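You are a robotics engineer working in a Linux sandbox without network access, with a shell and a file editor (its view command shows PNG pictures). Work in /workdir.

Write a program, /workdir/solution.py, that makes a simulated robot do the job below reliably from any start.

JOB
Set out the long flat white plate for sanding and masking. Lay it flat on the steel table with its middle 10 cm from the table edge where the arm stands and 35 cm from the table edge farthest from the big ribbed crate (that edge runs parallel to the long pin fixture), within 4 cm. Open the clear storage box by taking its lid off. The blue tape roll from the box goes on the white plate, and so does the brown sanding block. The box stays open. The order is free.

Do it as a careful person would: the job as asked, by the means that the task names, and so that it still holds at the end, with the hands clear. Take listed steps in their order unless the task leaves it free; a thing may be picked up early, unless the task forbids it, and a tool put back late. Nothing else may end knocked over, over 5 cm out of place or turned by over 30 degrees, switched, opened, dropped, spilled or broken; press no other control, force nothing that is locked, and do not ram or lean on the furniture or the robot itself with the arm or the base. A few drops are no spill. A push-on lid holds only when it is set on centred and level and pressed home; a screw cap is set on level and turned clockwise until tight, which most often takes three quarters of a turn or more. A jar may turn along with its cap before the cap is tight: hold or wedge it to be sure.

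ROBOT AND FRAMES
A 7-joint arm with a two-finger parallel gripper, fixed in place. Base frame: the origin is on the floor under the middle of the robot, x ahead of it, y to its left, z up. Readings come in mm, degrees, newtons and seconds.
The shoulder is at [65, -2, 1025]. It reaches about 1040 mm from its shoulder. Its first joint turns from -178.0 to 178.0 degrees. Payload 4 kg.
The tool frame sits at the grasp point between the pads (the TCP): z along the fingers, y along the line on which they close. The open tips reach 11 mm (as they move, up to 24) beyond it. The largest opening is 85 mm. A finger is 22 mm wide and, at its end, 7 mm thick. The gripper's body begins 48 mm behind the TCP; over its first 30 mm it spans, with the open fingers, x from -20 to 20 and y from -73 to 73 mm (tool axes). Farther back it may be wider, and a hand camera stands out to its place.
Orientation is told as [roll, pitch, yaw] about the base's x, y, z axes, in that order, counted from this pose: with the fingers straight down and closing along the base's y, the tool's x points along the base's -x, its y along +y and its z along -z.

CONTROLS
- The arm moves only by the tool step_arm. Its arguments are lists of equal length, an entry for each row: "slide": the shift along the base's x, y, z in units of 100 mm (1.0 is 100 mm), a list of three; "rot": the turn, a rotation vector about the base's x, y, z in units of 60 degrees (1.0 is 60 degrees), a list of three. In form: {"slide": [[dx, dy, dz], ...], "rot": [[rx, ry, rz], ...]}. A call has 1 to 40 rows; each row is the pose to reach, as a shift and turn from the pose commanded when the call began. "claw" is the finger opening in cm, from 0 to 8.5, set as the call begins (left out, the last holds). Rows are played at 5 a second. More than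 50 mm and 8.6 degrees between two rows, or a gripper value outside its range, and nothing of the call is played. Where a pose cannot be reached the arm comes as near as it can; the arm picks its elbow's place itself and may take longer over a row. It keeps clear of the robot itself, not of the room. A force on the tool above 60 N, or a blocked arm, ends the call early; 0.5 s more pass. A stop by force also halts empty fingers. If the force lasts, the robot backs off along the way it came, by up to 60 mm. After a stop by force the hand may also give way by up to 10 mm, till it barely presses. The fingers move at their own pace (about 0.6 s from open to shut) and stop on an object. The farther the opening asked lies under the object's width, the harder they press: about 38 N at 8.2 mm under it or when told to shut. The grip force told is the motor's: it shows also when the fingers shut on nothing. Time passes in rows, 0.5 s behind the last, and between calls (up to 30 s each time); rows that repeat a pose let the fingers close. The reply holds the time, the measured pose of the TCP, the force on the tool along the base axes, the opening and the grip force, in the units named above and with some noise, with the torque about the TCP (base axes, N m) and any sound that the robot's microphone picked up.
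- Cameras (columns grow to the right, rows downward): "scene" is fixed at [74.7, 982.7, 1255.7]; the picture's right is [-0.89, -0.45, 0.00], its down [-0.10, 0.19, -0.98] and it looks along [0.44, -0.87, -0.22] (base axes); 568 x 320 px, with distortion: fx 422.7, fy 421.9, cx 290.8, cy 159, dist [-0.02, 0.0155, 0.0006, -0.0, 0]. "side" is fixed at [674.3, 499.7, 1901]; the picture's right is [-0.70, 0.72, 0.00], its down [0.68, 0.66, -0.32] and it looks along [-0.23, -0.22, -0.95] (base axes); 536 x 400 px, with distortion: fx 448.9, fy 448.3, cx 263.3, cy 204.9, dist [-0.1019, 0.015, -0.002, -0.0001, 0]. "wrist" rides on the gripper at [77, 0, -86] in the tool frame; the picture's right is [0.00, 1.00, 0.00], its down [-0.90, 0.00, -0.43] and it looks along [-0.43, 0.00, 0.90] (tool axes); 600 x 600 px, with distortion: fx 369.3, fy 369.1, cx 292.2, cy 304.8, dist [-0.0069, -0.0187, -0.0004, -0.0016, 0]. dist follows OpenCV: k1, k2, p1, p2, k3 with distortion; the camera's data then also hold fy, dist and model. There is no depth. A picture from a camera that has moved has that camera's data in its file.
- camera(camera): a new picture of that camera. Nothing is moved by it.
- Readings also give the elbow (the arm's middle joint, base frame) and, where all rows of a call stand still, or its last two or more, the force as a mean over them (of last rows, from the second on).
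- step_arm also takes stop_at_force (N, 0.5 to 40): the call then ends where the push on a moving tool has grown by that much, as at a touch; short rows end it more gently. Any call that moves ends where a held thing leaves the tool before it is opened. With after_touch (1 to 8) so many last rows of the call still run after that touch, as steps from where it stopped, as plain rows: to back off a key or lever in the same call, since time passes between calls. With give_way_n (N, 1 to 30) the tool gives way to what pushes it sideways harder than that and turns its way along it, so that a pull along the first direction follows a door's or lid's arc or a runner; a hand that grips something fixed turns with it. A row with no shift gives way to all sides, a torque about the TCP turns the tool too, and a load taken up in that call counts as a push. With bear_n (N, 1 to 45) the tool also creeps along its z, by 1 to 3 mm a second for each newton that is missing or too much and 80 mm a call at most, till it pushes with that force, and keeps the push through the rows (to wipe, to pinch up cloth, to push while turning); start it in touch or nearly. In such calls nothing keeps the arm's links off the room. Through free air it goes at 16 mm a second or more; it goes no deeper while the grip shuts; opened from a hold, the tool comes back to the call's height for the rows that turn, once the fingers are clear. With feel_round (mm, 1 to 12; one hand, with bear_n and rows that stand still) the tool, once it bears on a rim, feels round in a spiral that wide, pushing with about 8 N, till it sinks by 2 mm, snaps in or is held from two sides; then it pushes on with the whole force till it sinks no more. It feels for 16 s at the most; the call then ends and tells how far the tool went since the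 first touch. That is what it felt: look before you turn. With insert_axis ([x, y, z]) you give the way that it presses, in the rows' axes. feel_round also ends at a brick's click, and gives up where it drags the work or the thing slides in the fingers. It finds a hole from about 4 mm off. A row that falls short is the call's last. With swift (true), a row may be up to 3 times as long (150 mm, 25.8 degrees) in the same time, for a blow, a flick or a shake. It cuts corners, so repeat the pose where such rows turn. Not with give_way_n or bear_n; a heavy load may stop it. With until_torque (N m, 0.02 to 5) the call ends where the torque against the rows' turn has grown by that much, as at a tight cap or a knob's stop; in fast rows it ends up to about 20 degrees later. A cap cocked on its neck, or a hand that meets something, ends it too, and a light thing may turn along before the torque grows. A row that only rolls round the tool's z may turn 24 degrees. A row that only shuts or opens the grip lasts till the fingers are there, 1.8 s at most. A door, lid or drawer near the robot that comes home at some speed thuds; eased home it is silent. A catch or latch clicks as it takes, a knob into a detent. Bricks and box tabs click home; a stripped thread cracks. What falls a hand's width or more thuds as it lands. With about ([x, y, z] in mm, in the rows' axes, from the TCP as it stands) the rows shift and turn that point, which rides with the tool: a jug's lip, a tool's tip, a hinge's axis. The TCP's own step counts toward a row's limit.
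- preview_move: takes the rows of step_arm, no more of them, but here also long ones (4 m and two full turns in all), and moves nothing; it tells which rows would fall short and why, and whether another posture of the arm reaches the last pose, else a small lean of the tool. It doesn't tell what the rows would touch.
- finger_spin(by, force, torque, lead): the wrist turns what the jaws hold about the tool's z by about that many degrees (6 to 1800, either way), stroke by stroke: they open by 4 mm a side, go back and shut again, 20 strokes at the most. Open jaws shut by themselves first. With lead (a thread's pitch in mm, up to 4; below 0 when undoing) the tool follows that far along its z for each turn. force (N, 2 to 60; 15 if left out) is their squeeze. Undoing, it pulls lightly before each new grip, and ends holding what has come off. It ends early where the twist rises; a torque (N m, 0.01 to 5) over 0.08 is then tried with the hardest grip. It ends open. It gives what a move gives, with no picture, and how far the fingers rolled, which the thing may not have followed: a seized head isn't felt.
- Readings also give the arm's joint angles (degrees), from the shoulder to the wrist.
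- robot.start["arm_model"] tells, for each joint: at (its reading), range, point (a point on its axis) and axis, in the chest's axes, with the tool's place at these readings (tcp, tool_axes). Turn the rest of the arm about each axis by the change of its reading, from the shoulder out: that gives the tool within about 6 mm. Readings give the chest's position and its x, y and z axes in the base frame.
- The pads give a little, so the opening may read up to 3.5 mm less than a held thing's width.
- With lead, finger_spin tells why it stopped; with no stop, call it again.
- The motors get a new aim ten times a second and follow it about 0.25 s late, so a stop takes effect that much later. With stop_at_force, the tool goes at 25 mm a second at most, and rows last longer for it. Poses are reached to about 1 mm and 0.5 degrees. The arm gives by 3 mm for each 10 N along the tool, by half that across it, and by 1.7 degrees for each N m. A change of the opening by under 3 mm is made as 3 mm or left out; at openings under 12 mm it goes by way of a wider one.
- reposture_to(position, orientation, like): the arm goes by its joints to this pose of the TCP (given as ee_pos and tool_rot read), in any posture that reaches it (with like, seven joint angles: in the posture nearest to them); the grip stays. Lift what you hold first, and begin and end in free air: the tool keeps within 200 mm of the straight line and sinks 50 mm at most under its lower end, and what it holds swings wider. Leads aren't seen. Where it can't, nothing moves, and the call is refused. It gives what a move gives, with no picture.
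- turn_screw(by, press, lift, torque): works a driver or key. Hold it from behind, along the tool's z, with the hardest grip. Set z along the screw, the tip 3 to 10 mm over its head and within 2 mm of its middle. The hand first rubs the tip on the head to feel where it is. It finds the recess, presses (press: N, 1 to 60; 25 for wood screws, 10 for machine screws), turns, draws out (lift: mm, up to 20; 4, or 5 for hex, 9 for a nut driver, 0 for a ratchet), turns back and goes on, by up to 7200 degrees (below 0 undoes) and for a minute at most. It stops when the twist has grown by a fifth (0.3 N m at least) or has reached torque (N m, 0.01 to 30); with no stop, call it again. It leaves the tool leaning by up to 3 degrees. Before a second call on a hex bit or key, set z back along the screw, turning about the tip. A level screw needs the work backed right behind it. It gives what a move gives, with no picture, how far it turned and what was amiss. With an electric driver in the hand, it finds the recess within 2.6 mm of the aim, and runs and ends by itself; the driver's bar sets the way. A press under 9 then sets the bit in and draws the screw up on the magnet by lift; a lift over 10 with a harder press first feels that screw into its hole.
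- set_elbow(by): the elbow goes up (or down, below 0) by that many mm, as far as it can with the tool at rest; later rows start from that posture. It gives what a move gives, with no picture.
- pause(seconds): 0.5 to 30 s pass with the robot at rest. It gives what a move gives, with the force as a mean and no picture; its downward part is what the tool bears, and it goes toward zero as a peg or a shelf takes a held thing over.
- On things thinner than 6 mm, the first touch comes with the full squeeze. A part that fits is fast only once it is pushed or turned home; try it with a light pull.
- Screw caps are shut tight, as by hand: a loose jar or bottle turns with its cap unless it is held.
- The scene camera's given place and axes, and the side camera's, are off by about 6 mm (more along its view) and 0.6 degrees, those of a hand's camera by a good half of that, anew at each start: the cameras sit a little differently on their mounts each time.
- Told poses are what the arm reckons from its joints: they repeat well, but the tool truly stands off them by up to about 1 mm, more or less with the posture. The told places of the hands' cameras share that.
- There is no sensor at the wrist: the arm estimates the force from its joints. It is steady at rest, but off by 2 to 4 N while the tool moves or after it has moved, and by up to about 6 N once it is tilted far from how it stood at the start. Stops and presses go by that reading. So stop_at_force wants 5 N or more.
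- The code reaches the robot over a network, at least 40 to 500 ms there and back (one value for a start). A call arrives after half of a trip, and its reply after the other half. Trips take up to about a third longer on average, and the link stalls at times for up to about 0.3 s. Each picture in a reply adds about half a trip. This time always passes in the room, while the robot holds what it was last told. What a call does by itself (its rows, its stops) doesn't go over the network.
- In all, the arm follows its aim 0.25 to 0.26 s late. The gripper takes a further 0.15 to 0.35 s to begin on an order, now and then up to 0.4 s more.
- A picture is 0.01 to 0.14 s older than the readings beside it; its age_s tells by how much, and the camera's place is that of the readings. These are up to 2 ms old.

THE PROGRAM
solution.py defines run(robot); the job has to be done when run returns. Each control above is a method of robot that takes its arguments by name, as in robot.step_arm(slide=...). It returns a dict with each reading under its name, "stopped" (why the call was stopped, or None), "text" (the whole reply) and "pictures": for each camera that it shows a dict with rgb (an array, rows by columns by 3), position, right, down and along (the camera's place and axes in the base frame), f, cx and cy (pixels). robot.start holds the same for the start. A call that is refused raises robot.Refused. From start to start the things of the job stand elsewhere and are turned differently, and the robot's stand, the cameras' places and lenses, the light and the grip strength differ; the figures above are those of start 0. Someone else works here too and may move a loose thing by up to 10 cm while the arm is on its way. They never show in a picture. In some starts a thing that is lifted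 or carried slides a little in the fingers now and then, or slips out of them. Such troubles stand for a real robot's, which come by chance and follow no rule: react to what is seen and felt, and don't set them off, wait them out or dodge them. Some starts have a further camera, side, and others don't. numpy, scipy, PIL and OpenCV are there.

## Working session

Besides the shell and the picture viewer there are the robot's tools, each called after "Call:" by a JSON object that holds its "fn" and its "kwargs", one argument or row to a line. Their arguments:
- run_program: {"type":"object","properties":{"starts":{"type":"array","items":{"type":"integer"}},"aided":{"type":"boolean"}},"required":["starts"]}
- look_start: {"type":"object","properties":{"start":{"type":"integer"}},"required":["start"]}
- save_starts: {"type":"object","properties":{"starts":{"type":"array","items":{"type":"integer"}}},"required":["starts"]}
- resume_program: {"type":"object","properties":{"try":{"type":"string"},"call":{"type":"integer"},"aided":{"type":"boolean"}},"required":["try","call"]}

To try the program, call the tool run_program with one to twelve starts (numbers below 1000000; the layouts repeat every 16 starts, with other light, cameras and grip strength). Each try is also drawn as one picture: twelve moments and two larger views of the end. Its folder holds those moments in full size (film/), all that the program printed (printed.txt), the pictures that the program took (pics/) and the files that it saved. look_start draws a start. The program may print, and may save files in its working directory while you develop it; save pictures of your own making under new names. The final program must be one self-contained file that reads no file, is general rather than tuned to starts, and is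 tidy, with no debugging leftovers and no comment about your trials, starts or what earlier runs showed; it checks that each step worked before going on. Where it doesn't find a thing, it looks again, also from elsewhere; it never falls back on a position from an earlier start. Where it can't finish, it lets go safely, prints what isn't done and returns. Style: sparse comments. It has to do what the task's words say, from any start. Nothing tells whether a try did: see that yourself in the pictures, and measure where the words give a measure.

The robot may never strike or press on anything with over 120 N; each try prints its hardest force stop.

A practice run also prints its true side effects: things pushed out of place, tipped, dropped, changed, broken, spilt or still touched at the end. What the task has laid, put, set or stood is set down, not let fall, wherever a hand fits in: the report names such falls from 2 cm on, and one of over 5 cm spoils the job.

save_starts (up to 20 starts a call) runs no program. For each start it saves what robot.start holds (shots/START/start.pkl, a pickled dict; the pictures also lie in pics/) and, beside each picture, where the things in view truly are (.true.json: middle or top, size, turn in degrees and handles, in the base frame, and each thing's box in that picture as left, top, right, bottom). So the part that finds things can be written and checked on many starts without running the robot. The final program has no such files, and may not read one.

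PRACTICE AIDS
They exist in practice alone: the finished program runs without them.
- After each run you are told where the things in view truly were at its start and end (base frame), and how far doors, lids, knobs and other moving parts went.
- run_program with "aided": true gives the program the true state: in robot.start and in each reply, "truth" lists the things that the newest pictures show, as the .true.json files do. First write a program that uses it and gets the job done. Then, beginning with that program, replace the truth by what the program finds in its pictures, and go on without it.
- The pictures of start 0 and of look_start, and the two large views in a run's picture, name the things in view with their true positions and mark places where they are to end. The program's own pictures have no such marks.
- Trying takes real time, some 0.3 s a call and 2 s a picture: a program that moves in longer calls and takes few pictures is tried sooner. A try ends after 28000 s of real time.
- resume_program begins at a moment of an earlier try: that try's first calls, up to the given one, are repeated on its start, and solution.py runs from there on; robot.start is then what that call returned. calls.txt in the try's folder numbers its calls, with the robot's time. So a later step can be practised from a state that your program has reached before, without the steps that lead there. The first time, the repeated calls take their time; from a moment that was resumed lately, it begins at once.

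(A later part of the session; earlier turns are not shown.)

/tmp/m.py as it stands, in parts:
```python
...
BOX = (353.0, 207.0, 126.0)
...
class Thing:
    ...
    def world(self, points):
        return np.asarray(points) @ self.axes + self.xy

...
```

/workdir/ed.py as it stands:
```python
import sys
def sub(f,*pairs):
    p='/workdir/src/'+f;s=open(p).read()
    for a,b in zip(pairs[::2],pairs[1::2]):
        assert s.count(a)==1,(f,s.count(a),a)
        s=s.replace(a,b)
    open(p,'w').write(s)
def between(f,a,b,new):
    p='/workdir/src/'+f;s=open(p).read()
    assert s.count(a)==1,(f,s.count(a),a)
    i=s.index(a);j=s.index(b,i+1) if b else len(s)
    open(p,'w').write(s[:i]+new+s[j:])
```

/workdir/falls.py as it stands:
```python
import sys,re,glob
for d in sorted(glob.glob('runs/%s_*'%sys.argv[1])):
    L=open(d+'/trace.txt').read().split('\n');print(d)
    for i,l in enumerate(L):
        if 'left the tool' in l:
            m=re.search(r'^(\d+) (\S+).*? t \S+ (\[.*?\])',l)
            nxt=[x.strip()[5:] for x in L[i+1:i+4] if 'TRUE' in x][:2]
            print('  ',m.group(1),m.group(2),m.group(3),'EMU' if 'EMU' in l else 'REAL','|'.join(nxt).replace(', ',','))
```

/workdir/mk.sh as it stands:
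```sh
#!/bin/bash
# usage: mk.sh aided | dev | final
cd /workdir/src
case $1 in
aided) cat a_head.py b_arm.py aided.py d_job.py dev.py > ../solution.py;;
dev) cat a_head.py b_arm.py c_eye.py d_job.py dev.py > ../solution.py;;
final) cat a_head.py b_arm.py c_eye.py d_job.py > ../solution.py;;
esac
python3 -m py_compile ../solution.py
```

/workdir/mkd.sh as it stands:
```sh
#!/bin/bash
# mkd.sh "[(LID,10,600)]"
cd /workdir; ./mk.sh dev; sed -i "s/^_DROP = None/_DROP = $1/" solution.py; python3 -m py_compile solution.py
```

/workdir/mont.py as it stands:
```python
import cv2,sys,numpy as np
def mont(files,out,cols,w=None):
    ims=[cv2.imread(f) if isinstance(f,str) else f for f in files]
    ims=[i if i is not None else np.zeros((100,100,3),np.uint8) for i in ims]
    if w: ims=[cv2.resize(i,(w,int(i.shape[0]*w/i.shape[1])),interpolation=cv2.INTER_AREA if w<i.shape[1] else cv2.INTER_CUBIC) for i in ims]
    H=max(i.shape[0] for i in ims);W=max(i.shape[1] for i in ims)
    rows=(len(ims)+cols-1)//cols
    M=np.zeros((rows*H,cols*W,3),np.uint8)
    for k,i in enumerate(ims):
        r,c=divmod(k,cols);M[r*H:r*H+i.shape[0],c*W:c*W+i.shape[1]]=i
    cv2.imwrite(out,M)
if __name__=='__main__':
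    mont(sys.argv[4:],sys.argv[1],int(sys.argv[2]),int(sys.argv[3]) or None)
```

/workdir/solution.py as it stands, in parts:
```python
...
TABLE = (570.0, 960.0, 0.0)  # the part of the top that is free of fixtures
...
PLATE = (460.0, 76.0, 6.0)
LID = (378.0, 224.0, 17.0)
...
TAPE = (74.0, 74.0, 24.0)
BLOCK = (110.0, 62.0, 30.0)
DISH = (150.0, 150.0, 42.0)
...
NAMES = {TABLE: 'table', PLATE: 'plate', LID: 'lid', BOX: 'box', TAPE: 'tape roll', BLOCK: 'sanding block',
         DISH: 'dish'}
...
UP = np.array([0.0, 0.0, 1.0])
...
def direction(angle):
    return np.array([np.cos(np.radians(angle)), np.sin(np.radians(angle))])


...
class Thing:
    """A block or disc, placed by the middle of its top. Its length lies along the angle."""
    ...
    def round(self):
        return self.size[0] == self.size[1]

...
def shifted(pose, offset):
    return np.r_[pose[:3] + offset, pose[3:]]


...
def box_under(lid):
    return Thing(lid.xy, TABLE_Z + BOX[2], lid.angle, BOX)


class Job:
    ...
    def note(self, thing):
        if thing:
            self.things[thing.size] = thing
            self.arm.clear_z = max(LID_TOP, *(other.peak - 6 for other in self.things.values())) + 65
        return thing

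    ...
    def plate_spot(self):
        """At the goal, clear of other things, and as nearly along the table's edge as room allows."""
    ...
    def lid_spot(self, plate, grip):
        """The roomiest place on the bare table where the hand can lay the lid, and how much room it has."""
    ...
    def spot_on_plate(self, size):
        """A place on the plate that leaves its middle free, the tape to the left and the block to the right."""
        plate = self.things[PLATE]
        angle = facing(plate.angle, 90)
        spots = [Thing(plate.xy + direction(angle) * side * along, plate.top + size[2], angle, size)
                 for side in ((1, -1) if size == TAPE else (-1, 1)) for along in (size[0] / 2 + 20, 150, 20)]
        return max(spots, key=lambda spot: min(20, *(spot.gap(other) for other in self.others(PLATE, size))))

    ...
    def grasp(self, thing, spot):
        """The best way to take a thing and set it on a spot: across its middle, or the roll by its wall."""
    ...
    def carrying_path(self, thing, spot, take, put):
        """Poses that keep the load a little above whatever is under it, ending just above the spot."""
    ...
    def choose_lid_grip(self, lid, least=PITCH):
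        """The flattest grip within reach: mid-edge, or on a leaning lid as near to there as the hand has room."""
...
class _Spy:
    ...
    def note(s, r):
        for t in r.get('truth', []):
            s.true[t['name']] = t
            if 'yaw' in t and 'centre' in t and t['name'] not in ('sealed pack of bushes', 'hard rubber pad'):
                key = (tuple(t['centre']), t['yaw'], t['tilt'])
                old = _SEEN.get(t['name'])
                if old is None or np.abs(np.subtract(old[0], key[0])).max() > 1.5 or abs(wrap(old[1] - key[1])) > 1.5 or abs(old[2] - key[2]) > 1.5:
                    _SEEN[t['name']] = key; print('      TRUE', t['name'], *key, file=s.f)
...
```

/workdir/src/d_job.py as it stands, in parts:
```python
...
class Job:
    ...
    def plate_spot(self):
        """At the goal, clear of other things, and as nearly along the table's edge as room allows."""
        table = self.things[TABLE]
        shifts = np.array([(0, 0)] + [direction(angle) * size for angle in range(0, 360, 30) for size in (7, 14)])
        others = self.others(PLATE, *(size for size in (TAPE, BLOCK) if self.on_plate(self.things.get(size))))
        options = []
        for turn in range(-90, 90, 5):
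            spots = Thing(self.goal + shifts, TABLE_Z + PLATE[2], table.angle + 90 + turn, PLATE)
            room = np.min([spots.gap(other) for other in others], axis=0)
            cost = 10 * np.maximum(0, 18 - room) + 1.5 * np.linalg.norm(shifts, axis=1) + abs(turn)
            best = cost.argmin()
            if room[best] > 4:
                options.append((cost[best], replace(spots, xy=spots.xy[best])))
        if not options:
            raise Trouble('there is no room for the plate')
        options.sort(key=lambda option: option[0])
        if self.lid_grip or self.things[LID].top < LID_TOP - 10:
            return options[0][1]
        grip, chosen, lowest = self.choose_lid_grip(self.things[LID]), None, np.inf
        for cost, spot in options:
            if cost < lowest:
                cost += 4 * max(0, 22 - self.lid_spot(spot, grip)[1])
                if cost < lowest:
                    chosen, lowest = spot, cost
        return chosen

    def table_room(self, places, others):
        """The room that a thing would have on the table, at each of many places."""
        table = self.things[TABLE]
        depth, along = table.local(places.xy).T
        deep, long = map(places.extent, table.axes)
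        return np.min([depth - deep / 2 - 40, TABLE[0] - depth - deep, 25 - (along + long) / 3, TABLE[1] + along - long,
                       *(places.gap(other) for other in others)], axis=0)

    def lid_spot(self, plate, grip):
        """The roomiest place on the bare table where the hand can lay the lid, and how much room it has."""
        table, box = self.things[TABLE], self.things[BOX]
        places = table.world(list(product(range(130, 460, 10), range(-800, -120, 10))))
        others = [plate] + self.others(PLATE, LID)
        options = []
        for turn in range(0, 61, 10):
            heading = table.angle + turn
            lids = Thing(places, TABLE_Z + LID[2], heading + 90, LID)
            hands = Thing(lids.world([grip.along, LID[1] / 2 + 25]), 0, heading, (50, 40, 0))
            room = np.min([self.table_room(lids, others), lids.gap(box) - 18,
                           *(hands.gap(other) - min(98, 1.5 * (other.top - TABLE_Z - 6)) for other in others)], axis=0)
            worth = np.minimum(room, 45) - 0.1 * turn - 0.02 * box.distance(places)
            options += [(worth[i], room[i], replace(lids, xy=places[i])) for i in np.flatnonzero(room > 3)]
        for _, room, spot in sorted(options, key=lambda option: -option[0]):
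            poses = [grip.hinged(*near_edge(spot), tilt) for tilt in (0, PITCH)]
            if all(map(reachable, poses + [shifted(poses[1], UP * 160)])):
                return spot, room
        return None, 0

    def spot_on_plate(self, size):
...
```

Call:
{"fn": "run_program", "kwargs": {
  "starts": [2,10],
  "aided": true
}}

```text
start 2: the program ran to its end; ended at 259 s after 124 calls; force stops 0; side effects: none; picture: runs/044_start2/film.png
truly, at the start (base frame, mm): flat white plate middle [620.0, 282.0, 1038.0], turned 180.0 degrees; bare table strip top [370.0, 295.0, 900.0], turned 180.0 degrees; clear storage box middle [642.0, 287.0, 963.0], turned -174.0 degrees; tape roll middle [651.0, 395.0, 990.0], turned 180.0 degrees; sanding block middle [360.0, 302.0, 933.0], turned 180.0 degrees; steel parts dish middle [360.0, 302.0, 921.0], turned 180.0 degrees; storage box lid middle [642.0, 287.0, 1026.0], turned -174.0 degrees; label roll middle [676.0, 206.0, 960.0], turned -174.0 degrees; sealed pack of bushes middle [642.0, 287.0, 947.0], turned -174.0 degrees
truly, at the end (base frame, mm): flat white plate middle [341.0, 559.0, 903.0], turned -55.0 degrees; bare table strip top [370.0, 295.0, 900.0], turned 180.0 degrees; clear storage box middle [643.0, 287.0, 963.0], turned -174.0 degrees; tape roll middle [310.0, 606.0, 918.0], turned -152.0 degrees; sanding block middle [385.0, 499.0, 921.0], turned -55.0 degrees; steel parts dish middle [360.0, 302.0, 921.0], turned -180.0 degrees; sealed pack of bushes middle [631.0, 394.0, 941.0], turned -174.0 degrees; sealed pack of bushes middle [643.0, 287.0, 947.0], turned -174.0 degrees; storage box lid middle [551.0, 705.0, 908.0], turned -160.0 degrees; label roll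 middle [676.0, 206.0, 961.0], turned -174.0 degrees
Done.

start 10: the program ran to its end; ended at 268 s after 124 calls; force stops 0; side effects: none; picture: runs/044_start10/film.png
truly, at the start (base frame, mm): flat white plate middle [738.0, 130.0, 1038.0], turned 180.0 degrees; bare table strip top [420.0, 295.0, 900.0], turned 180.0 degrees; clear storage box middle [760.0, 135.0, 963.0], turned -174.0 degrees; tape roll middle [769.0, 243.0, 990.0], turned 180.0 degrees; sanding block middle [478.0, 150.0, 933.0], turned 180.0 degrees; steel parts dish middle [478.0, 150.0, 921.0], turned 180.0 degrees; storage box lid middle [760.0, 135.0, 1026.0], turned -174.0 degrees
truly, at the end (base frame, mm): flat white plate middle [390.0, 549.0, 903.0], turned -90.0 degrees; bare table strip top [420.0, 295.0, 900.0], turned 180.0 degrees; clear storage box middle [761.0, 135.0, 963.0], turned -174.0 degrees; tape roll middle [391.0, 603.0, 918.0], turned -138.0 degrees; sanding block middle [390.0, 474.0, 921.0], turned -90.0 degrees; steel parts dish middle [478.0, 150.0, 921.0], turned 180.0 degrees; storage box lid middle [647.0, 568.0, 908.0], turned -180.0 degrees
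Done.
```

```bash
cd /workdir && ./mkd.sh "[(TAPE,40,430)]"
```

```text
(no output)
```

Call:
{"fn": "run_program", "kwargs": {
  "starts": [320,321,323,325,326,327,328,333],
  "aided": true
}}

```text
start 320: the program ran to its end; ended at 295 s after 146 calls; force stops 0; side effects: none; picture: runs/045_start320/film.png
truly, at the start (base frame, mm): flat white plate middle [620.0, 206.0, 1038.0], turned 180.0 degrees; bare table strip top [370.0, 245.0, 900.0], turned 180.0 degrees; clear storage box middle [642.0, 211.0, 963.0], turned -174.0 degrees; tape roll middle [651.0, 319.0, 990.0], turned 180.0 degrees; sanding block middle [360.0, 226.0, 933.0], turned 180.0 degrees; steel parts dish middle [360.0, 226.0, 921.0], turned 180.0 degrees; storage box lid middle [642.0, 211.0, 1026.0], turned -174.0 degrees; label roll middle [676.0, 130.0, 960.0], turned -174.0 degrees; sealed pack of bushes middle [642.0, 211.0, 947.0], turned -174.0 degrees
truly, at the end (base frame, mm): flat white plate middle [340.0, 498.0, 903.0], turned -115.0 degrees; bare table strip top [370.0, 245.0, 900.0], turned 180.0 degrees; clear storage box middle [642.0, 211.0, 963.0], turned -174.0 degrees; tape roll middle [364.0, 549.0, 918.0], turned 174.0 degrees; sanding block middle [308.0, 429.0, 921.0], turned -115.0 degrees; steel parts dish middle [360.0, 226.0, 921.0], turned 180.0 degrees; sealed pack of bushes middle [631.0, 318.0, 941.0], turned -174.0 degrees; sealed pack of bushes middle [643.0, 211.0, 947.0], turned -174.0 degrees
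Interrupted: EMULATED the held thing left the tool
Done.

start 321: the program ran to its end; ended at 903 s after 378 calls; force stops 0; side effects: blue tape tipped; blue tape was dropped, not set down; picture: runs/045_start321/film.png
truly, at the start (base frame, mm): flat white plate middle [620.0, 232.0, 1038.0], turned 180.0 degrees; bare table strip top [370.0, 295.0, 900.0], turned 180.0 degrees; clear storage box middle [642.0, 237.0, 963.0], turned -174.0 degrees; tape roll middle [651.0, 345.0, 990.0], turned 180.0 degrees; sanding block middle [360.0, 252.0, 933.0], turned 180.0 degrees; steel parts dish middle [360.0, 252.0, 921.0], turned 180.0 degrees; storage box lid middle [642.0, 237.0, 1026.0], turned -174.0 degrees; sealed pack of bushes middle [631.0, 344.0, 941.0], turned -174.0 degrees; sealed pack of bushes middle [642.0, 237.0, 947.0], turned -174.0 degrees
truly, at the end (base frame, mm): flat white plate middle [341.0, 550.0, 903.0], turned -60.0 degrees; bare table strip top [370.0, 295.0, 900.0], turned 180.0 degrees; clear storage box middle [643.0, 237.0, 963.0], turned -174.0 degrees; tape roll middle [570.0, 369.0, 1014.0], turned 179.0 degrees; sanding block middle [351.0, 532.0, 921.0], turned -60.0 degrees; steel parts dish middle [360.0, 252.0, 921.0], turned 180.0 degrees; storage box lid middle [569.0, 650.0, 908.0], turned -170.0 degrees; sealed pack of bushes middle [631.0, 344.0, 941.0], turned -174.0 degrees; sealed pack of bushes middle [643.0, 237.0, 947.0], turned -174.0 degrees
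Interrupted: EMULATED the held thing left the tool
Interrupted: the tape roll was not found
Interrupted: the tape roll was not found
Interrupted: the tape roll was not found
Interrupted: the tape roll was not found
Interrupted: the tape roll was not found
Interrupted: the tape roll was not found
Interrupted: the tape roll was not found
Not done: putting the tape roll on the plate

start 323: the program ran to its end; ended at 360 s after 162 calls; force stops 0; side effects: blue tape tipped; picture: runs/045_start323/film.png
truly, at the start (base frame, mm): flat white plate middle [664.0, 180.0, 1038.0], turned 180.0 degrees; bare table strip top [370.0, 345.0, 900.0], turned 180.0 degrees; clear storage box middle [686.0, 185.0, 963.0], turned -174.0 degrees; tape roll middle [695.0, 293.0, 990.0], turned 180.0 degrees; sanding block middle [404.0, 200.0, 933.0], turned 180.0 degrees; steel parts dish middle [404.0, 200.0, 921.0], turned 180.0 degrees; storage box lid middle [686.0, 185.0, 1026.0], turned -174.0 degrees; sealed pack of bushes middle [686.0, 185.0, 947.0], turned -174.0 degrees; sealed pack of bushes middle [675.0, 292.0, 941.0], turned -174.0 degrees; label roll middle [720.0, 104.0, 960.0], turned -174.0 degrees
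truly, at the end (base frame, mm): flat white plate middle [343.0, 606.0, 903.0], turned -90.0 degrees; bare table strip top [370.0, 345.0, 900.0], turned 180.0 degrees; clear storage box middle [686.0, 185.0, 963.0], turned -174.0 degrees; tape roll middle [342.0, 665.0, 918.0], turned 63.0 degrees; sanding block middle [343.0, 533.0, 921.0], turned -89.0 degrees; steel parts dish middle [404.0, 200.0, 921.0], turned -180.0 degrees; storage box lid middle [619.0, 613.0, 908.0], turned -170.0 degrees; sealed pack of bushes middle [675.0, 292.0, 941.0], turned -174.0 degrees
Interrupted: EMULATED the held thing left the tool
Interrupted: the tape roll is no longer where it was
Done.

start 325: the program ran to its end; ended at 327 s after 168 calls; force stops 0; side effects: none; picture: runs/045_start325/film.png
truly, at the start (base frame, mm): flat white plate middle [638.0, 130.0, 1038.0], turned 180.0 degrees; bare table strip top [420.0, 295.0, 900.0], turned 180.0 degrees; clear storage box middle [660.0, 135.0, 963.0], turned -174.0 degrees; tape roll middle [669.0, 243.0, 990.0], turned 180.0 degrees; sanding block middle [378.0, 150.0, 933.0], turned 180.0 degrees; steel parts dish middle [378.0, 150.0, 921.0], turned 180.0 degrees; storage box lid middle [660.0, 135.0, 1026.0], turned -174.0 degrees; sealed pack of bushes middle [660.0, 135.0, 947.0], turned -174.0 degrees; sealed pack of bushes middle [649.0, 242.0, 941.0], turned -174.0 degrees; label roll middle [694.0, 54.0, 960.0], turned -174.0 degrees
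truly, at the end (base frame, mm): flat white plate middle [392.0, 550.0, 903.0], turned -90.0 degrees; bare table strip top [420.0, 295.0, 900.0], turned 180.0 degrees; clear storage box middle [661.0, 134.0, 963.0], turned -174.0 degrees; tape roll middle [392.0, 608.0, 918.0], turned -136.0 degrees; sanding block middle [392.0, 476.0, 921.0], turned -90.0 degrees; steel parts dish middle [378.0, 150.0, 921.0], turned 180.0 degrees; sealed pack of bushes middle [649.0, 241.0, 941.0], turned -174.0 degrees; storage box lid middle [679.0, 580.0, 908.0], turned -170.0 degrees
Interrupted: EMULATED the held thing left the tool
Done.

start 326: the program ran to its end; ended at 293 s after 144 calls; force stops 0; side effects: none; picture: runs/045_start326/film.png
truly, at the start (base frame, mm): flat white plate middle [620.0, 120.0, 1038.0], turned 180.0 degrees; bare table strip top [370.0, 245.0, 900.0], turned 180.0 degrees; clear storage box middle [642.0, 125.0, 963.0], turned -174.0 degrees; tape roll middle [651.0, 233.0, 990.0], turned 180.0 degrees; sanding block middle [360.0, 140.0, 933.0], turned 180.0 degrees; steel parts dish middle [360.0, 140.0, 921.0], turned 180.0 degrees
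truly, at the end (base frame, mm): flat white plate middle [343.0, 499.0, 903.0], turned -90.0 degrees; bare table strip top [370.0, 245.0, 900.0], turned 180.0 degrees; clear storage box middle [643.0, 125.0, 963.0], turned -174.0 degrees; tape roll middle [342.0, 557.0, 918.0], turned 157.0 degrees; sanding block middle [345.0, 424.0, 921.0], turned -90.0 degrees; steel parts dish middle [360.0, 140.0, 921.0], turned 180.0 degrees; sealed pack of bushes middle [631.0, 231.0, 941.0], turned -174.0 degrees; storage box lid middle [640.0, 571.0, 908.0], turned -180.0 degrees; sealed pack of bushes middle [643.0, 125.0, 947.0], turned -174.0 degrees
Interrupted: EMULATED the held thing left the tool
Done.

start 327: the program ran to its end; ended at 315 s after 143 calls; force stops 0; side effects: none; picture: runs/045_start327/film.png
truly, at the start (base frame, mm): flat white plate middle [567.0, 180.0, 1038.0], turned 180.0 degrees; bare table strip top [370.0, 345.0, 900.0], turned 180.0 degrees; clear storage box middle [589.0, 185.0, 963.0], turned -174.0 degrees; tape roll middle [598.0, 293.0, 990.0], turned 180.0 degrees; sanding block middle [307.0, 200.0, 933.0], turned 180.0 degrees; storage box lid middle [589.0, 185.0, 1026.0], turned -174.0 degrees; label roll middle [623.0, 104.0, 960.0], turned -174.0 degrees; steel parts dish middle [307.0, 200.0, 921.0], turned 180.0 degrees; sealed pack of bushes middle [589.0, 185.0, 947.0], turned -174.0 degrees
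truly, at the end (base frame, mm): flat white plate middle [342.0, 601.0, 903.0], turned -90.0 degrees; bare table strip top [370.0, 345.0, 900.0], turned 180.0 degrees; clear storage box middle [590.0, 185.0, 963.0], turned -174.0 degrees; tape roll middle [341.0, 658.0, 918.0], turned -174.0 degrees; sanding block middle [342.0, 527.0, 921.0], turned -90.0 degrees; steel parts dish middle [307.0, 200.0, 921.0], turned 180.0 degrees; sealed pack of bushes middle [578.0, 292.0, 941.0], turned -174.0 degrees; storage box lid middle [629.0, 631.0, 908.0], turned -170.0 degrees; sealed pack of bushes middle [590.0, 185.0, 947.0], turned -174.0 degrees
Interrupted: EMULATED the held thing left the tool
Done.

start 328: the program ran to its end; ended at 284 s after 146 calls; force stops 0; side effects: none; picture: runs/045_start328/film.png
truly, at the start (base frame, mm): flat white plate middle [670.0, 61.0, 1038.0], turned -180.0 degrees; bare table strip top [420.0, 295.0, 900.0], turned 180.0 degrees; clear storage box middle [692.0, 66.0, 963.0], turned -174.0 degrees; tape roll middle [701.0, 175.0, 990.0], turned -180.0 degrees; sanding block middle [410.0, 81.0, 933.0], turned -180.0 degrees; steel parts dish middle [410.0, 81.0, 921.0], turned -180.0 degrees; storage box lid middle [692.0, 66.0, 1026.0], turned -174.0 degrees; sealed pack of bushes middle [680.0, 173.0, 941.0], turned -174.0 degrees; sealed pack of bushes middle [692.0, 66.0, 947.0], turned -174.0 degrees; label roll middle [726.0, -15.0, 960.0], turned -174.0 degrees
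truly, at the end (base frame, mm): flat white plate middle [392.0, 547.0, 903.0], turned -90.0 degrees; bare table strip top [420.0, 295.0, 900.0], turned 180.0 degrees; clear storage box middle [693.0, 66.0, 963.0], turned -174.0 degrees; tape roll middle [394.0, 602.0, 918.0], turned -140.0 degrees; sanding block middle [393.0, 471.0, 921.0], turned -90.0 degrees; steel parts dish middle [410.0, 81.0, 921.0], turned -180.0 degrees; storage box lid middle [708.0, 508.0, 908.0], turned -180.0 degrees; sealed pack of bushes middle [681.0, 173.0, 941.0], turned -174.0 degrees
Interrupted: EMULATED the held thing left the tool
Done.

start 333: the program ran to its end; ended at 411 s after 200 calls; force stops 0; side effects: none; picture: runs/045_start333/film.png
truly, at the start (base frame, mm): flat white plate middle [620.0, 189.0, 1038.0], turned 180.0 degrees; bare table strip top [370.0, 295.0, 900.0], turned 180.0 degrees; clear storage box middle [642.0, 194.0, 963.0], turned -174.0 degrees; tape roll middle [651.0, 302.0, 990.0], turned 180.0 degrees; sanding block middle [360.0, 209.0, 933.0], turned 180.0 degrees; steel parts dish middle [360.0, 209.0, 921.0], turned 180.0 degrees; storage box lid middle [642.0, 194.0, 1026.0], turned -174.0 degrees; label roll middle [676.0, 113.0, 960.0], turned -174.0 degrees; sealed pack of bushes middle [642.0, 194.0, 947.0], turned -174.0 degrees
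truly, at the end (base frame, mm): flat white plate middle [341.0, 550.0, 903.0], turned -90.0 degrees; bare table strip top [370.0, 295.0, 900.0], turned 180.0 degrees; clear storage box middle [643.0, 194.0, 963.0], turned -174.0 degrees; tape roll middle [340.0, 608.0, 918.0], turned 166.0 degrees; sanding block middle [340.0, 475.0, 921.0], turned -90.0 degrees; steel parts dish middle [360.0, 209.0, 921.0], turned 180.0 degrees; sealed pack of bushes middle [631.0, 301.0, 941.0], turned -174.0 degrees; storage box lid middle [620.0, 629.0, 908.0], turned -170.0 degrees; sealed pack of bushes middle [643.0, 194.0, 947.0], turned -174.0 degrees
Interrupted: EMULATED the held thing left the tool
Interrupted: stopped in row 13: the held thing left the tool; the commanded pose is now the measured one
Interrupted: stopped in row 6: the held thing left the tool; the commanded pose is now the measured one
Interrupted: stopped in row 6: the held thing left the tool; the commanded pose is now the measured one
Done.
```

```bash
cd /workdir && python3 falls.py 045
```

```text
runs/045_start320
   83 transfer:994 [372.1, 539.0, 957.0] EMU tape roll (396.0,519.0,918.0) 179.0 5
runs/045_start321
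   83 transfer:994 [488.8, 454.2, 1069.5] EMU tape roll (570.0,369.0,1014.0) 179.0 90
runs/045_start323
   83 transfer:994 [513.4, 474.4, 1019.8] EMU tape roll (467.0,395.0,912.0) 46.0 180
runs/045_start325
   83 transfer:994 [568.1, 356.2, 1070.4] EMU tape roll (618.0,280.0,1014.0) -174.0 53
runs/045_start326
   83 transfer:994 [533.3, 341.7, 1066.3] EMU tape roll (616.0,254.0,990.0) -179.0 0
runs/045_start327
   82 transfer:993 [590.7, 283.3, 1072.8] EMU tape roll (591.0,286.0,990.0) 179.0 0
runs/045_start328
   83 transfer:994 [599.5, 295.8, 1067.0] EMU tape roll (655.0,193.0,990.0) -172.0 0
runs/045_start333
   83 transfer:994 [529.4, 407.9, 1073.4] EMU tape roll (607.0,322.0,990.0) -175.0 0
   103 transfer:994 [342.1, 607.7, 954.9] REAL tape roll (364.0,580.0,918.0) 176.0 0
   105 <lambda>:1185 [341.5, 606.3, 969.0] REAL 
   143 transfer:991 [360.6, 209.1, 970.8] REAL 
   144 release:1175 [361.0, 209.0, 973.1] REAL 
   161 transfer:991 [360.9, 208.6, 973.2] REAL sanding block (360.0,209.0,934.0) 180.0 2
```

```bash
cd /workdir && cp final_v1.py /tmp/ && ./mk.sh final && cat plan_test.py
```

```text
exec(open('solution.py').read())
import time
from mont import mont
Bs=[(642,211),(642,237),(642,287),(686,185),(642,60),(660,135),(642,125),(589,185),(692,66),(642,260),(760,135),(693,85),(642,220),(642,194),(642,52),(642,199)]
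Es=[(240,850),(240,900),(240,900),(240,950),(240,900),(290,900),(240,850),(240,950),(290,900),(240,950),(290,900),(240,850),(240,950),(240,900),(240,850),(240,850)]
ims=[]
for k,(B,E) in enumerate(zip(Bs,Es)):
    j=Job.__new__(Job);B=np.array(B,float);j.box_open=False
    j.table=Thing(np.array(E,float),900,0,(0,1,0));j.box=Thing(B,1035,96,LID);j.dish=Thing(B+(-282,15),942,0,DISH)
    t=time.time();j.plate=s=j.plate_spot();t1=time.time()
    grip=j.lid_grip();l,room=j.lid_spot(s,grip)
    print(k,'plate',(s.xy-j.goal).round(),s.angle,'gap %.0f %.0f'%(s.gap(j.dish),s.gap(j.box)),'lid',grip.pitch,l and (l.xy,l.angle),'room %.0f'%room,'%.1f'%(t1-t))
    im=np.full((330,450,3),255,np.uint8)
    def px(P): P=np.array(P,float);return np.c_[(1000-P[:,1])/3,(950-P[:,0])/3].astype(np.int32)
    cv2.polylines(im,[px(j.table.world([(0,0),(580,0),(580,-975),(258,-975),(258,-1205),(0,-1205)]))],True,(0,0,0))
    for th,c in ((j.box,(0,128,0)),(j.dish,(0,0,255)),(s,(255,0,0)),(l,(128,0,128))):
        if th: cv2.polylines(im,[px(th.world((lambda r:r if th.round else r/np.abs(r).max(1,keepdims=True))(direction(np.arange(0,360,7.5)).T)*th.size[:2]/2))],True,c)
    cv2.putText(im,str(k),(5,20),0,.7,(0,0,0));ims.append(im)
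mont(ims,'v/a.png',4)
```

```bash
cd /workdir && cat > plan2.py <<'E'
exec(open('final_v2.py').read())
import sys,time
class R: start={}
def plan(B,E,ang=96):
    j=Job(R);B=np.array(B,float);rot=lambda v:np.array(v)@np.array([direction(ang-96),direction(ang-6)])
    for t in (Thing(np.array(E,float),900,0,TABLE),Thing(B+rot((-22,-5)),1041,ang-96,PLATE),Thing(B,1035,ang,LID),Thing(B+(-282,15),942,0,DISH),Thing(B+(-282,15),948,0,BLOCK)): j.note(t)
    j.note(box_under(j.things[LID]));T=j.things;stage='plate spot'
    try:
        s=j.plate_spot();stage='plate grasp';g=j.grasp(T[PLATE],s)
        if not all(map(reachable,j.carrying_path(T[PLATE],s,shifted(g.take,UP*15),g.put))): return 'Pp'
        j.note(s);stage='lid grip';grip=j.choose_lid_grip(T[LID]);stage='x lid spot';l,room=j.lid_spot(s,grip)
        if l is None: return 'Ls'
        j.note(l)
        for t in (Thing(B+rot((9,108)),1002,0,TAPE),T[BLOCK]):
            stage=NAMES[t.size];j.note(t);sp=j.spot_on_plate(t.size);g=j.grasp(t,sp)
            if not all(map(reachable,j.carrying_path(t,sp,shifted(g.take,UP*30),g.put))): return stage[0].upper()+'p'
            j.note(sp)
        return '%2d'%min(room,99)
    except Trouble: return {'plate spot':'Ps','plate grasp':'Pg','lid grip':'Lg','tape roll':'Tg','sanding block':'Bg'}[stage]
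E=eval(sys.argv[1])
print('edge',E,'rows: box y below the left edge; columns: box x beyond the near edge');xs=(310,345,400,440,480,520)
print('    ',*xs)
for dy in (560,590,613,640,700,780,860,920):
    print(dy,' ',*[plan((E[0]+dx,E[1]-dy),E)+' ' for dx in xs],flush=True)
E
cp solution.py final_v2.py; (timeout 550 python3 plan2.py "(240,850)" > /tmp/p1.txt 2>&1 &) ; timeout 550 python3 plan2.py "(290,950)" > /tmp/p2.txt 2>&1; sleep 5; cat /tmp/p1.txt /tmp/p2.txt
```

```text
edge (240, 850) rows: box y below the left edge; columns: box x beyond the near edge
     310 345 400 440 480 520
560   Ls  Ls  Ls  Ls   9  13 
590   Ls  Ls   3  11  20  23 
613   19  23  16  22  26  28 
640   26  29  18  29  33  34 
700   42  43  43  45  46  49 
780   46  46  46  46  46  46 
860   46  46  46  46  46  46 
edge (290, 950) rows: box y below the left edge; columns: box x beyond the near edge
     310 345 400 440 480 520
560   Ls  Ls  Ls  Ls  Pg  Pg 
590   Ls  Ls  Ls  16  Pg  Pg 
613   Ls  Ls  15  19  Pg  Tg 
640   11  20  22  25  28  26 
700   29  22  22  25  35  42 
780   48  45  49  45  45  46 
860   46  46  46  46  46  46 
920   46  46  46  46  46  46 
```

```bash
cd /workdir && cat > plan3.py <<'E'
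import sys
src=open(sys.argv[1]).read()
exec(src)
from mont import mont
class R: start={}
def plan(B,E,ang=96):
    j=Job(R);B=np.array(B,float);rot=lambda v:np.array(v)@np.array([direction(ang-96),direction(ang-6)])
    for t in (Thing(np.array(E,float),900,0,TABLE),Thing(B+rot((-22,-5)),1041,ang-96,PLATE),Thing(B,1035,ang,LID),Thing(B+(-282,15),942,0,DISH),Thing(B+(-282,15),948,0,BLOCK)): j.note(t)
    j.note(box_under(j.things[LID]));T=j.things;s=l=None;room=0;txt=''
    try:
        s=j.plate_spot();g=j.grasp(T[PLATE],s);j.note(s);grip=j.choose_lid_grip(T[LID]);l,room=j.lid_spot(s,grip)
    except Trouble as t: txt=str(t)[-20:]
    im=np.full((260,330,3),255,np.uint8)
    def px(P): P=np.array(P,float);return np.c_[(1100-P[:,1])/4,(1000-P[:,0])/4].astype(np.int32)
    cv2.polylines(im,[px(T[TABLE].world([(0,0),(580,0),(580,-975),(258,-975),(258,-1205),(0,-1205)]))],True,(0,0,0))
    for th,c in ((T[BOX],(0,128,0)),(T[DISH],(0,0,255)),(s,(255,0,0)),(l,(128,0,128))):
        if th: cv2.polylines(im,[px(th.world((lambda r:r if th.round else r/np.abs(r).max(1,keepdims=True))(direction(np.arange(0,360,7.5)).T)*th.size[:2]/2))],True,c)
    cv2.circle(im,tuple(px([(60,0)])[0].tolist()),5,(0,0,0))
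    cv2.putText(im,'E%s dy%d room %d %s'%(E,E[1]-B[1],room,txt),(5,15),0,.4,(0,0,0));return im
mont([plan((E[0]+402,E[1]-dy),E) for E in ((240,850),(240,950),(290,900)) for dy in (530,560,590,613)],'v/a.png',4)
E
sed 's|25 - (along + long) / 3,|np.interp(along + long, (-300, 45, 150), (125, 10, 2)),|' final_v2.py > /tmp/v3.py; time python3 plan3.py /tmp/v3.py
```

```text
real	0m18.862s
user	0m16.697s
sys	0m0.406s
```

View /workdir/v/a.png

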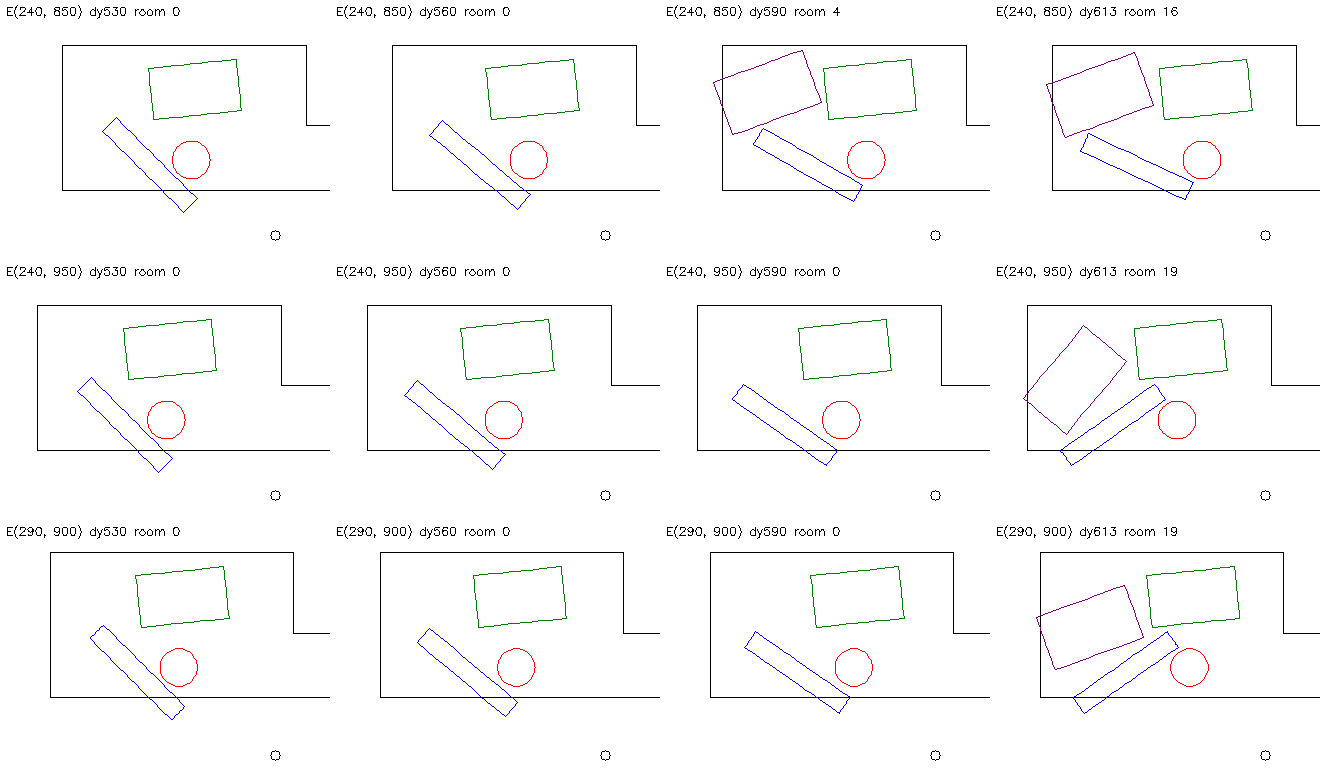

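```bash
cd /workdir && cat > e11.py <<'E'
from ed import *
sub('d_job.py','''                cost += 4 * max(0, 22 - self.lid_spot(spot, grip)[1])
''','''                cost += np.interp(self.lid_spot(spot, grip)[1], (0, 3, 22), (500, 76, 0))
''','''        return np.min([depth - deep / 2 - 40, TABLE[0] - depth - deep, 25 - (along + long) / 3, TABLE[1] + along - long,
''','''        overhang = np.interp(along + long, (-300, 45, 130), (125, 10, 2))
        return np.min([depth - deep / 2 - 40, TABLE[0] - depth - deep, overhang, TABLE[1] + along - long,
''')
E
python3 e11.py; ./mk.sh final; sed -i 's/for dy in (530,560,590,613)/for dy in (560,575,590,600)/' plan3.py; time python3 plan3.py solution.py
```

```text
real	0m18.657s
user	0m17.424s
sys	0m0.157s
```

View /workdir/v/a.png

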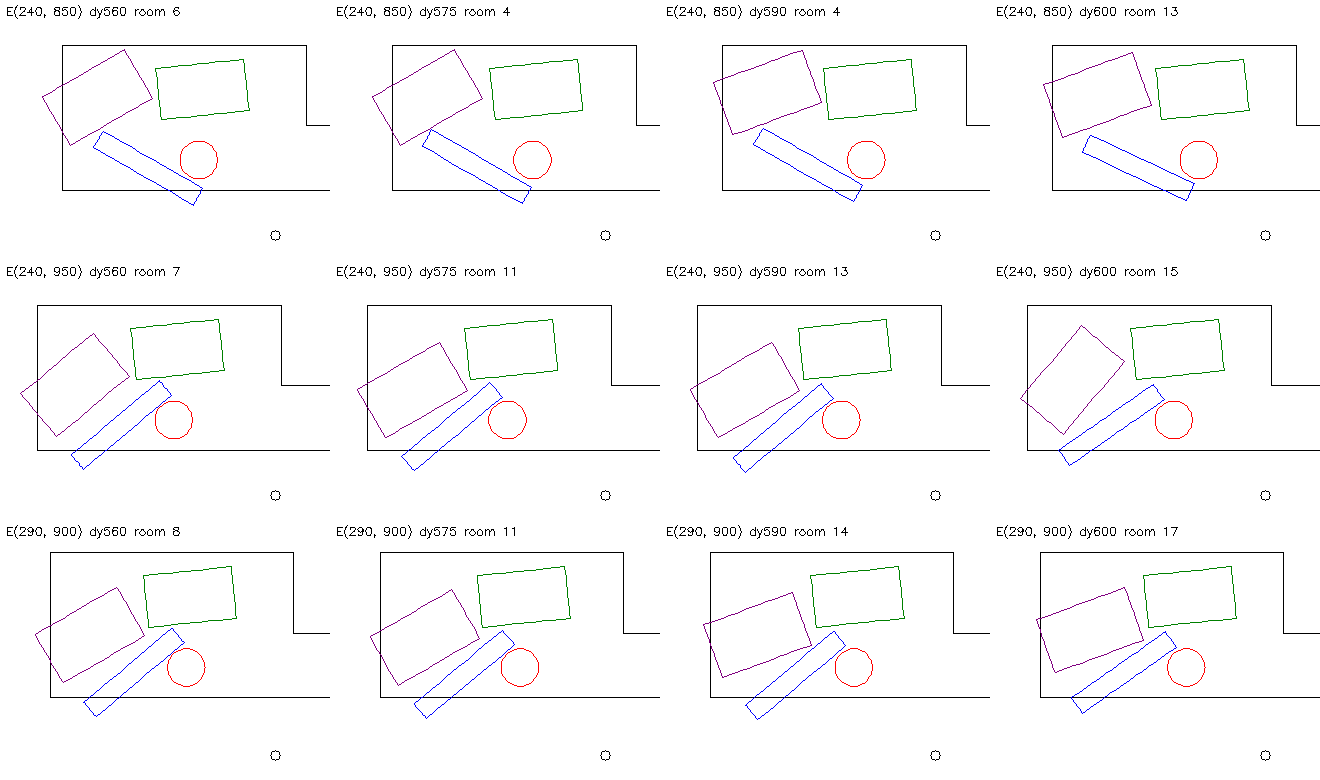

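```bash
cd /workdir && cat > e12.py <<'E'
from ed import *
sub('d_job.py','(0, 3, 22), (500, 76, 0))','(-5, 4, 22), (500, 72, 0))',
'np.interp(along + long, (-300, 45, 130), (125, 10, 2))','np.interp(along / long, (-2.5, -0.78, -0.38, 0), (125, 10, 2, -100))',
'np.flatnonzero(room > 3)','np.flatnonzero(room > -5)','        return None, 0\n','        return None, -5\n')
E
python3 e12.py; ./mk.sh final; awk 'length>120' solution.py; cat > plan4.py <<'E'
import sys
exec(open(sys.argv[1]).read())
class R: start={}
Bs=[(642,211),(642,237),(642,287),(686,185),(642,60),(660,135),(642,125),(589,185),(692,66),(642,260),(760,135),(693,85),(642,220),(642,194),(642,52),(642,199)]
Es=[(240,850),(240,900),(240,900),(240,950),(240,900),(290,900),(240,850),(240,950),(290,900),(240,950),(290,900),(240,850),(240,950),(240,900),(240,850),(240,850)]
import time
for k,(B,E) in enumerate(zip(Bs,Es)):
    j=Job(R);B=np.array(B,float);t0=time.time()
    for t in (Thing(np.array(E,float),900,0,TABLE),Thing(B+(-22,-5),1041,0,PLATE),Thing(B,1035,96,LID),Thing(B+(-282,15),942,0,DISH),Thing(B+(-282,15),948,0,BLOCK)): j.note(t)
    j.note(box_under(j.things[LID]));T=j.things
    s=j.plate_spot();j.note(s);l,room=j.lid_spot(s,j.choose_lid_grip(T[LID]))
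    print(k,s.xy.round(),s.angle,l.xy,l.angle,round(room),'%.0fs'%(time.time()-t0))
E
python3 plan4.py final_v1.py > /tmp/a.txt & python3 plan4.py solution.py > /tmp/b.txt; wait; paste /tmp/a.txt /tmp/b.txt; cp solution.py final_v2.py; sed -i 's/for dy in (560,590,613,640,700,780,860,920)/for dy in (560,590,613,640)/' plan2.py; python3 plan2.py "(240,850)" > /tmp/p1.txt & python3 plan2.py "(290,950)" > /tmp/p2.txt; wait; cat /tmp/p1.txt /tmp/p2.txt
```

```text
0 [340. 500.] 65 [620. 620.] 100 18 1s	0 [340. 500.] 65 [620. 620.] 100 18 1s
1 [340. 550.] 120 [560. 650.] 100 31 1s	1 [340. 550.] 120 [560. 650.] 100 31 2s
2 [340. 557.] 125 [540. 700.] 110 20 2s	2 [340. 557.] 125 [530. 700.] 110 20 2s
3 [340. 600.] 90 [590. 610.] 100 45 0s	3 [340. 600.] 90 [590. 610.] 100 45 0s
4 [340. 550.] 90 [650. 500.] 90 47 1s	4 [340. 550.] 90 [650. 500.] 90 47 1s
5 [390. 550.] 90 [670. 580.] 100 47 1s	5 [390. 550.] 90 [670. 580.] 100 47 1s
6 [340. 500.] 90 [630. 570.] 90 52 1s	6 [340. 500.] 90 [630. 570.] 90 52 1s
7 [340. 600.] 90 [620. 630.] 100 47 1s	7 [340. 600.] 90 [620. 630.] 100 47 0s
8 [390. 550.] 90 [700. 510.] 90 48 1s	8 [390. 550.] 90 [700. 510.] 90 48 1s
9 [340. 600.] 90 [580. 690.] 110 29 1s	9 [340. 600.] 90 [580. 690.] 110 29 0s
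10 [390. 550.] 90 [660. 560.] 100 46 1s	10 [390. 550.] 90 [660. 560.] 100 46 1s
11 [340. 500.] 90 [630. 520.] 90 45 1s	11 [340. 500.] 90 [630. 520.] 90 45 1s
12 [340. 600.] 90 [590. 670.] 110 42 0s	12 [340. 600.] 90 [590. 670.] 110 42 0s
13 [340. 550.] 90 [620. 630.] 100 45 0s	13 [340. 550.] 90 [620. 630.] 100 45 0s
14 [340. 500.] 90 [600. 490.] 90 46 1s	14 [340. 500.] 90 [600. 490.] 90 46 1s
15 [340. 500.] 65 [630. 620.] 100 29 0s	15 [340. 500.] 65 [630. 620.] 100 29 0s
edge (240, 850) rows: box y below the left edge; columns: box x beyond the near edge
     310 345 400 440 480 520
560    7   2   6   7  10  13 
590    6   6   3  11  16  22 
613   19  22  16  22  26  28 
640   26  29  18  29  32  34 
edge (290, 950) rows: box y below the left edge; columns: box x beyond the near edge
     310 345 400 440 480 520
560   Ls  Ls  Ls  Pg  Pg  Pg 
590    0  10  12  16  Pg  Pg 
613   13  13  15  19  Pg  Tg 
640   11  20  22  24  27  26 
```

```bash
cd /workdir && ./mk.sh final && cp solution.py final_v2.py && grep -c -E '_Spy|_DROP|truth|open\(' solution.py; python3 -c "print([n%16 for n in (70000,81121,92242,103363,214484,325605,436726,547847,658968,769089+8,870202,981323)])"
```

```text
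0
[0, 1, 2, 3, 4, 5, 6, 7, 8, 9, 10, 11]
```

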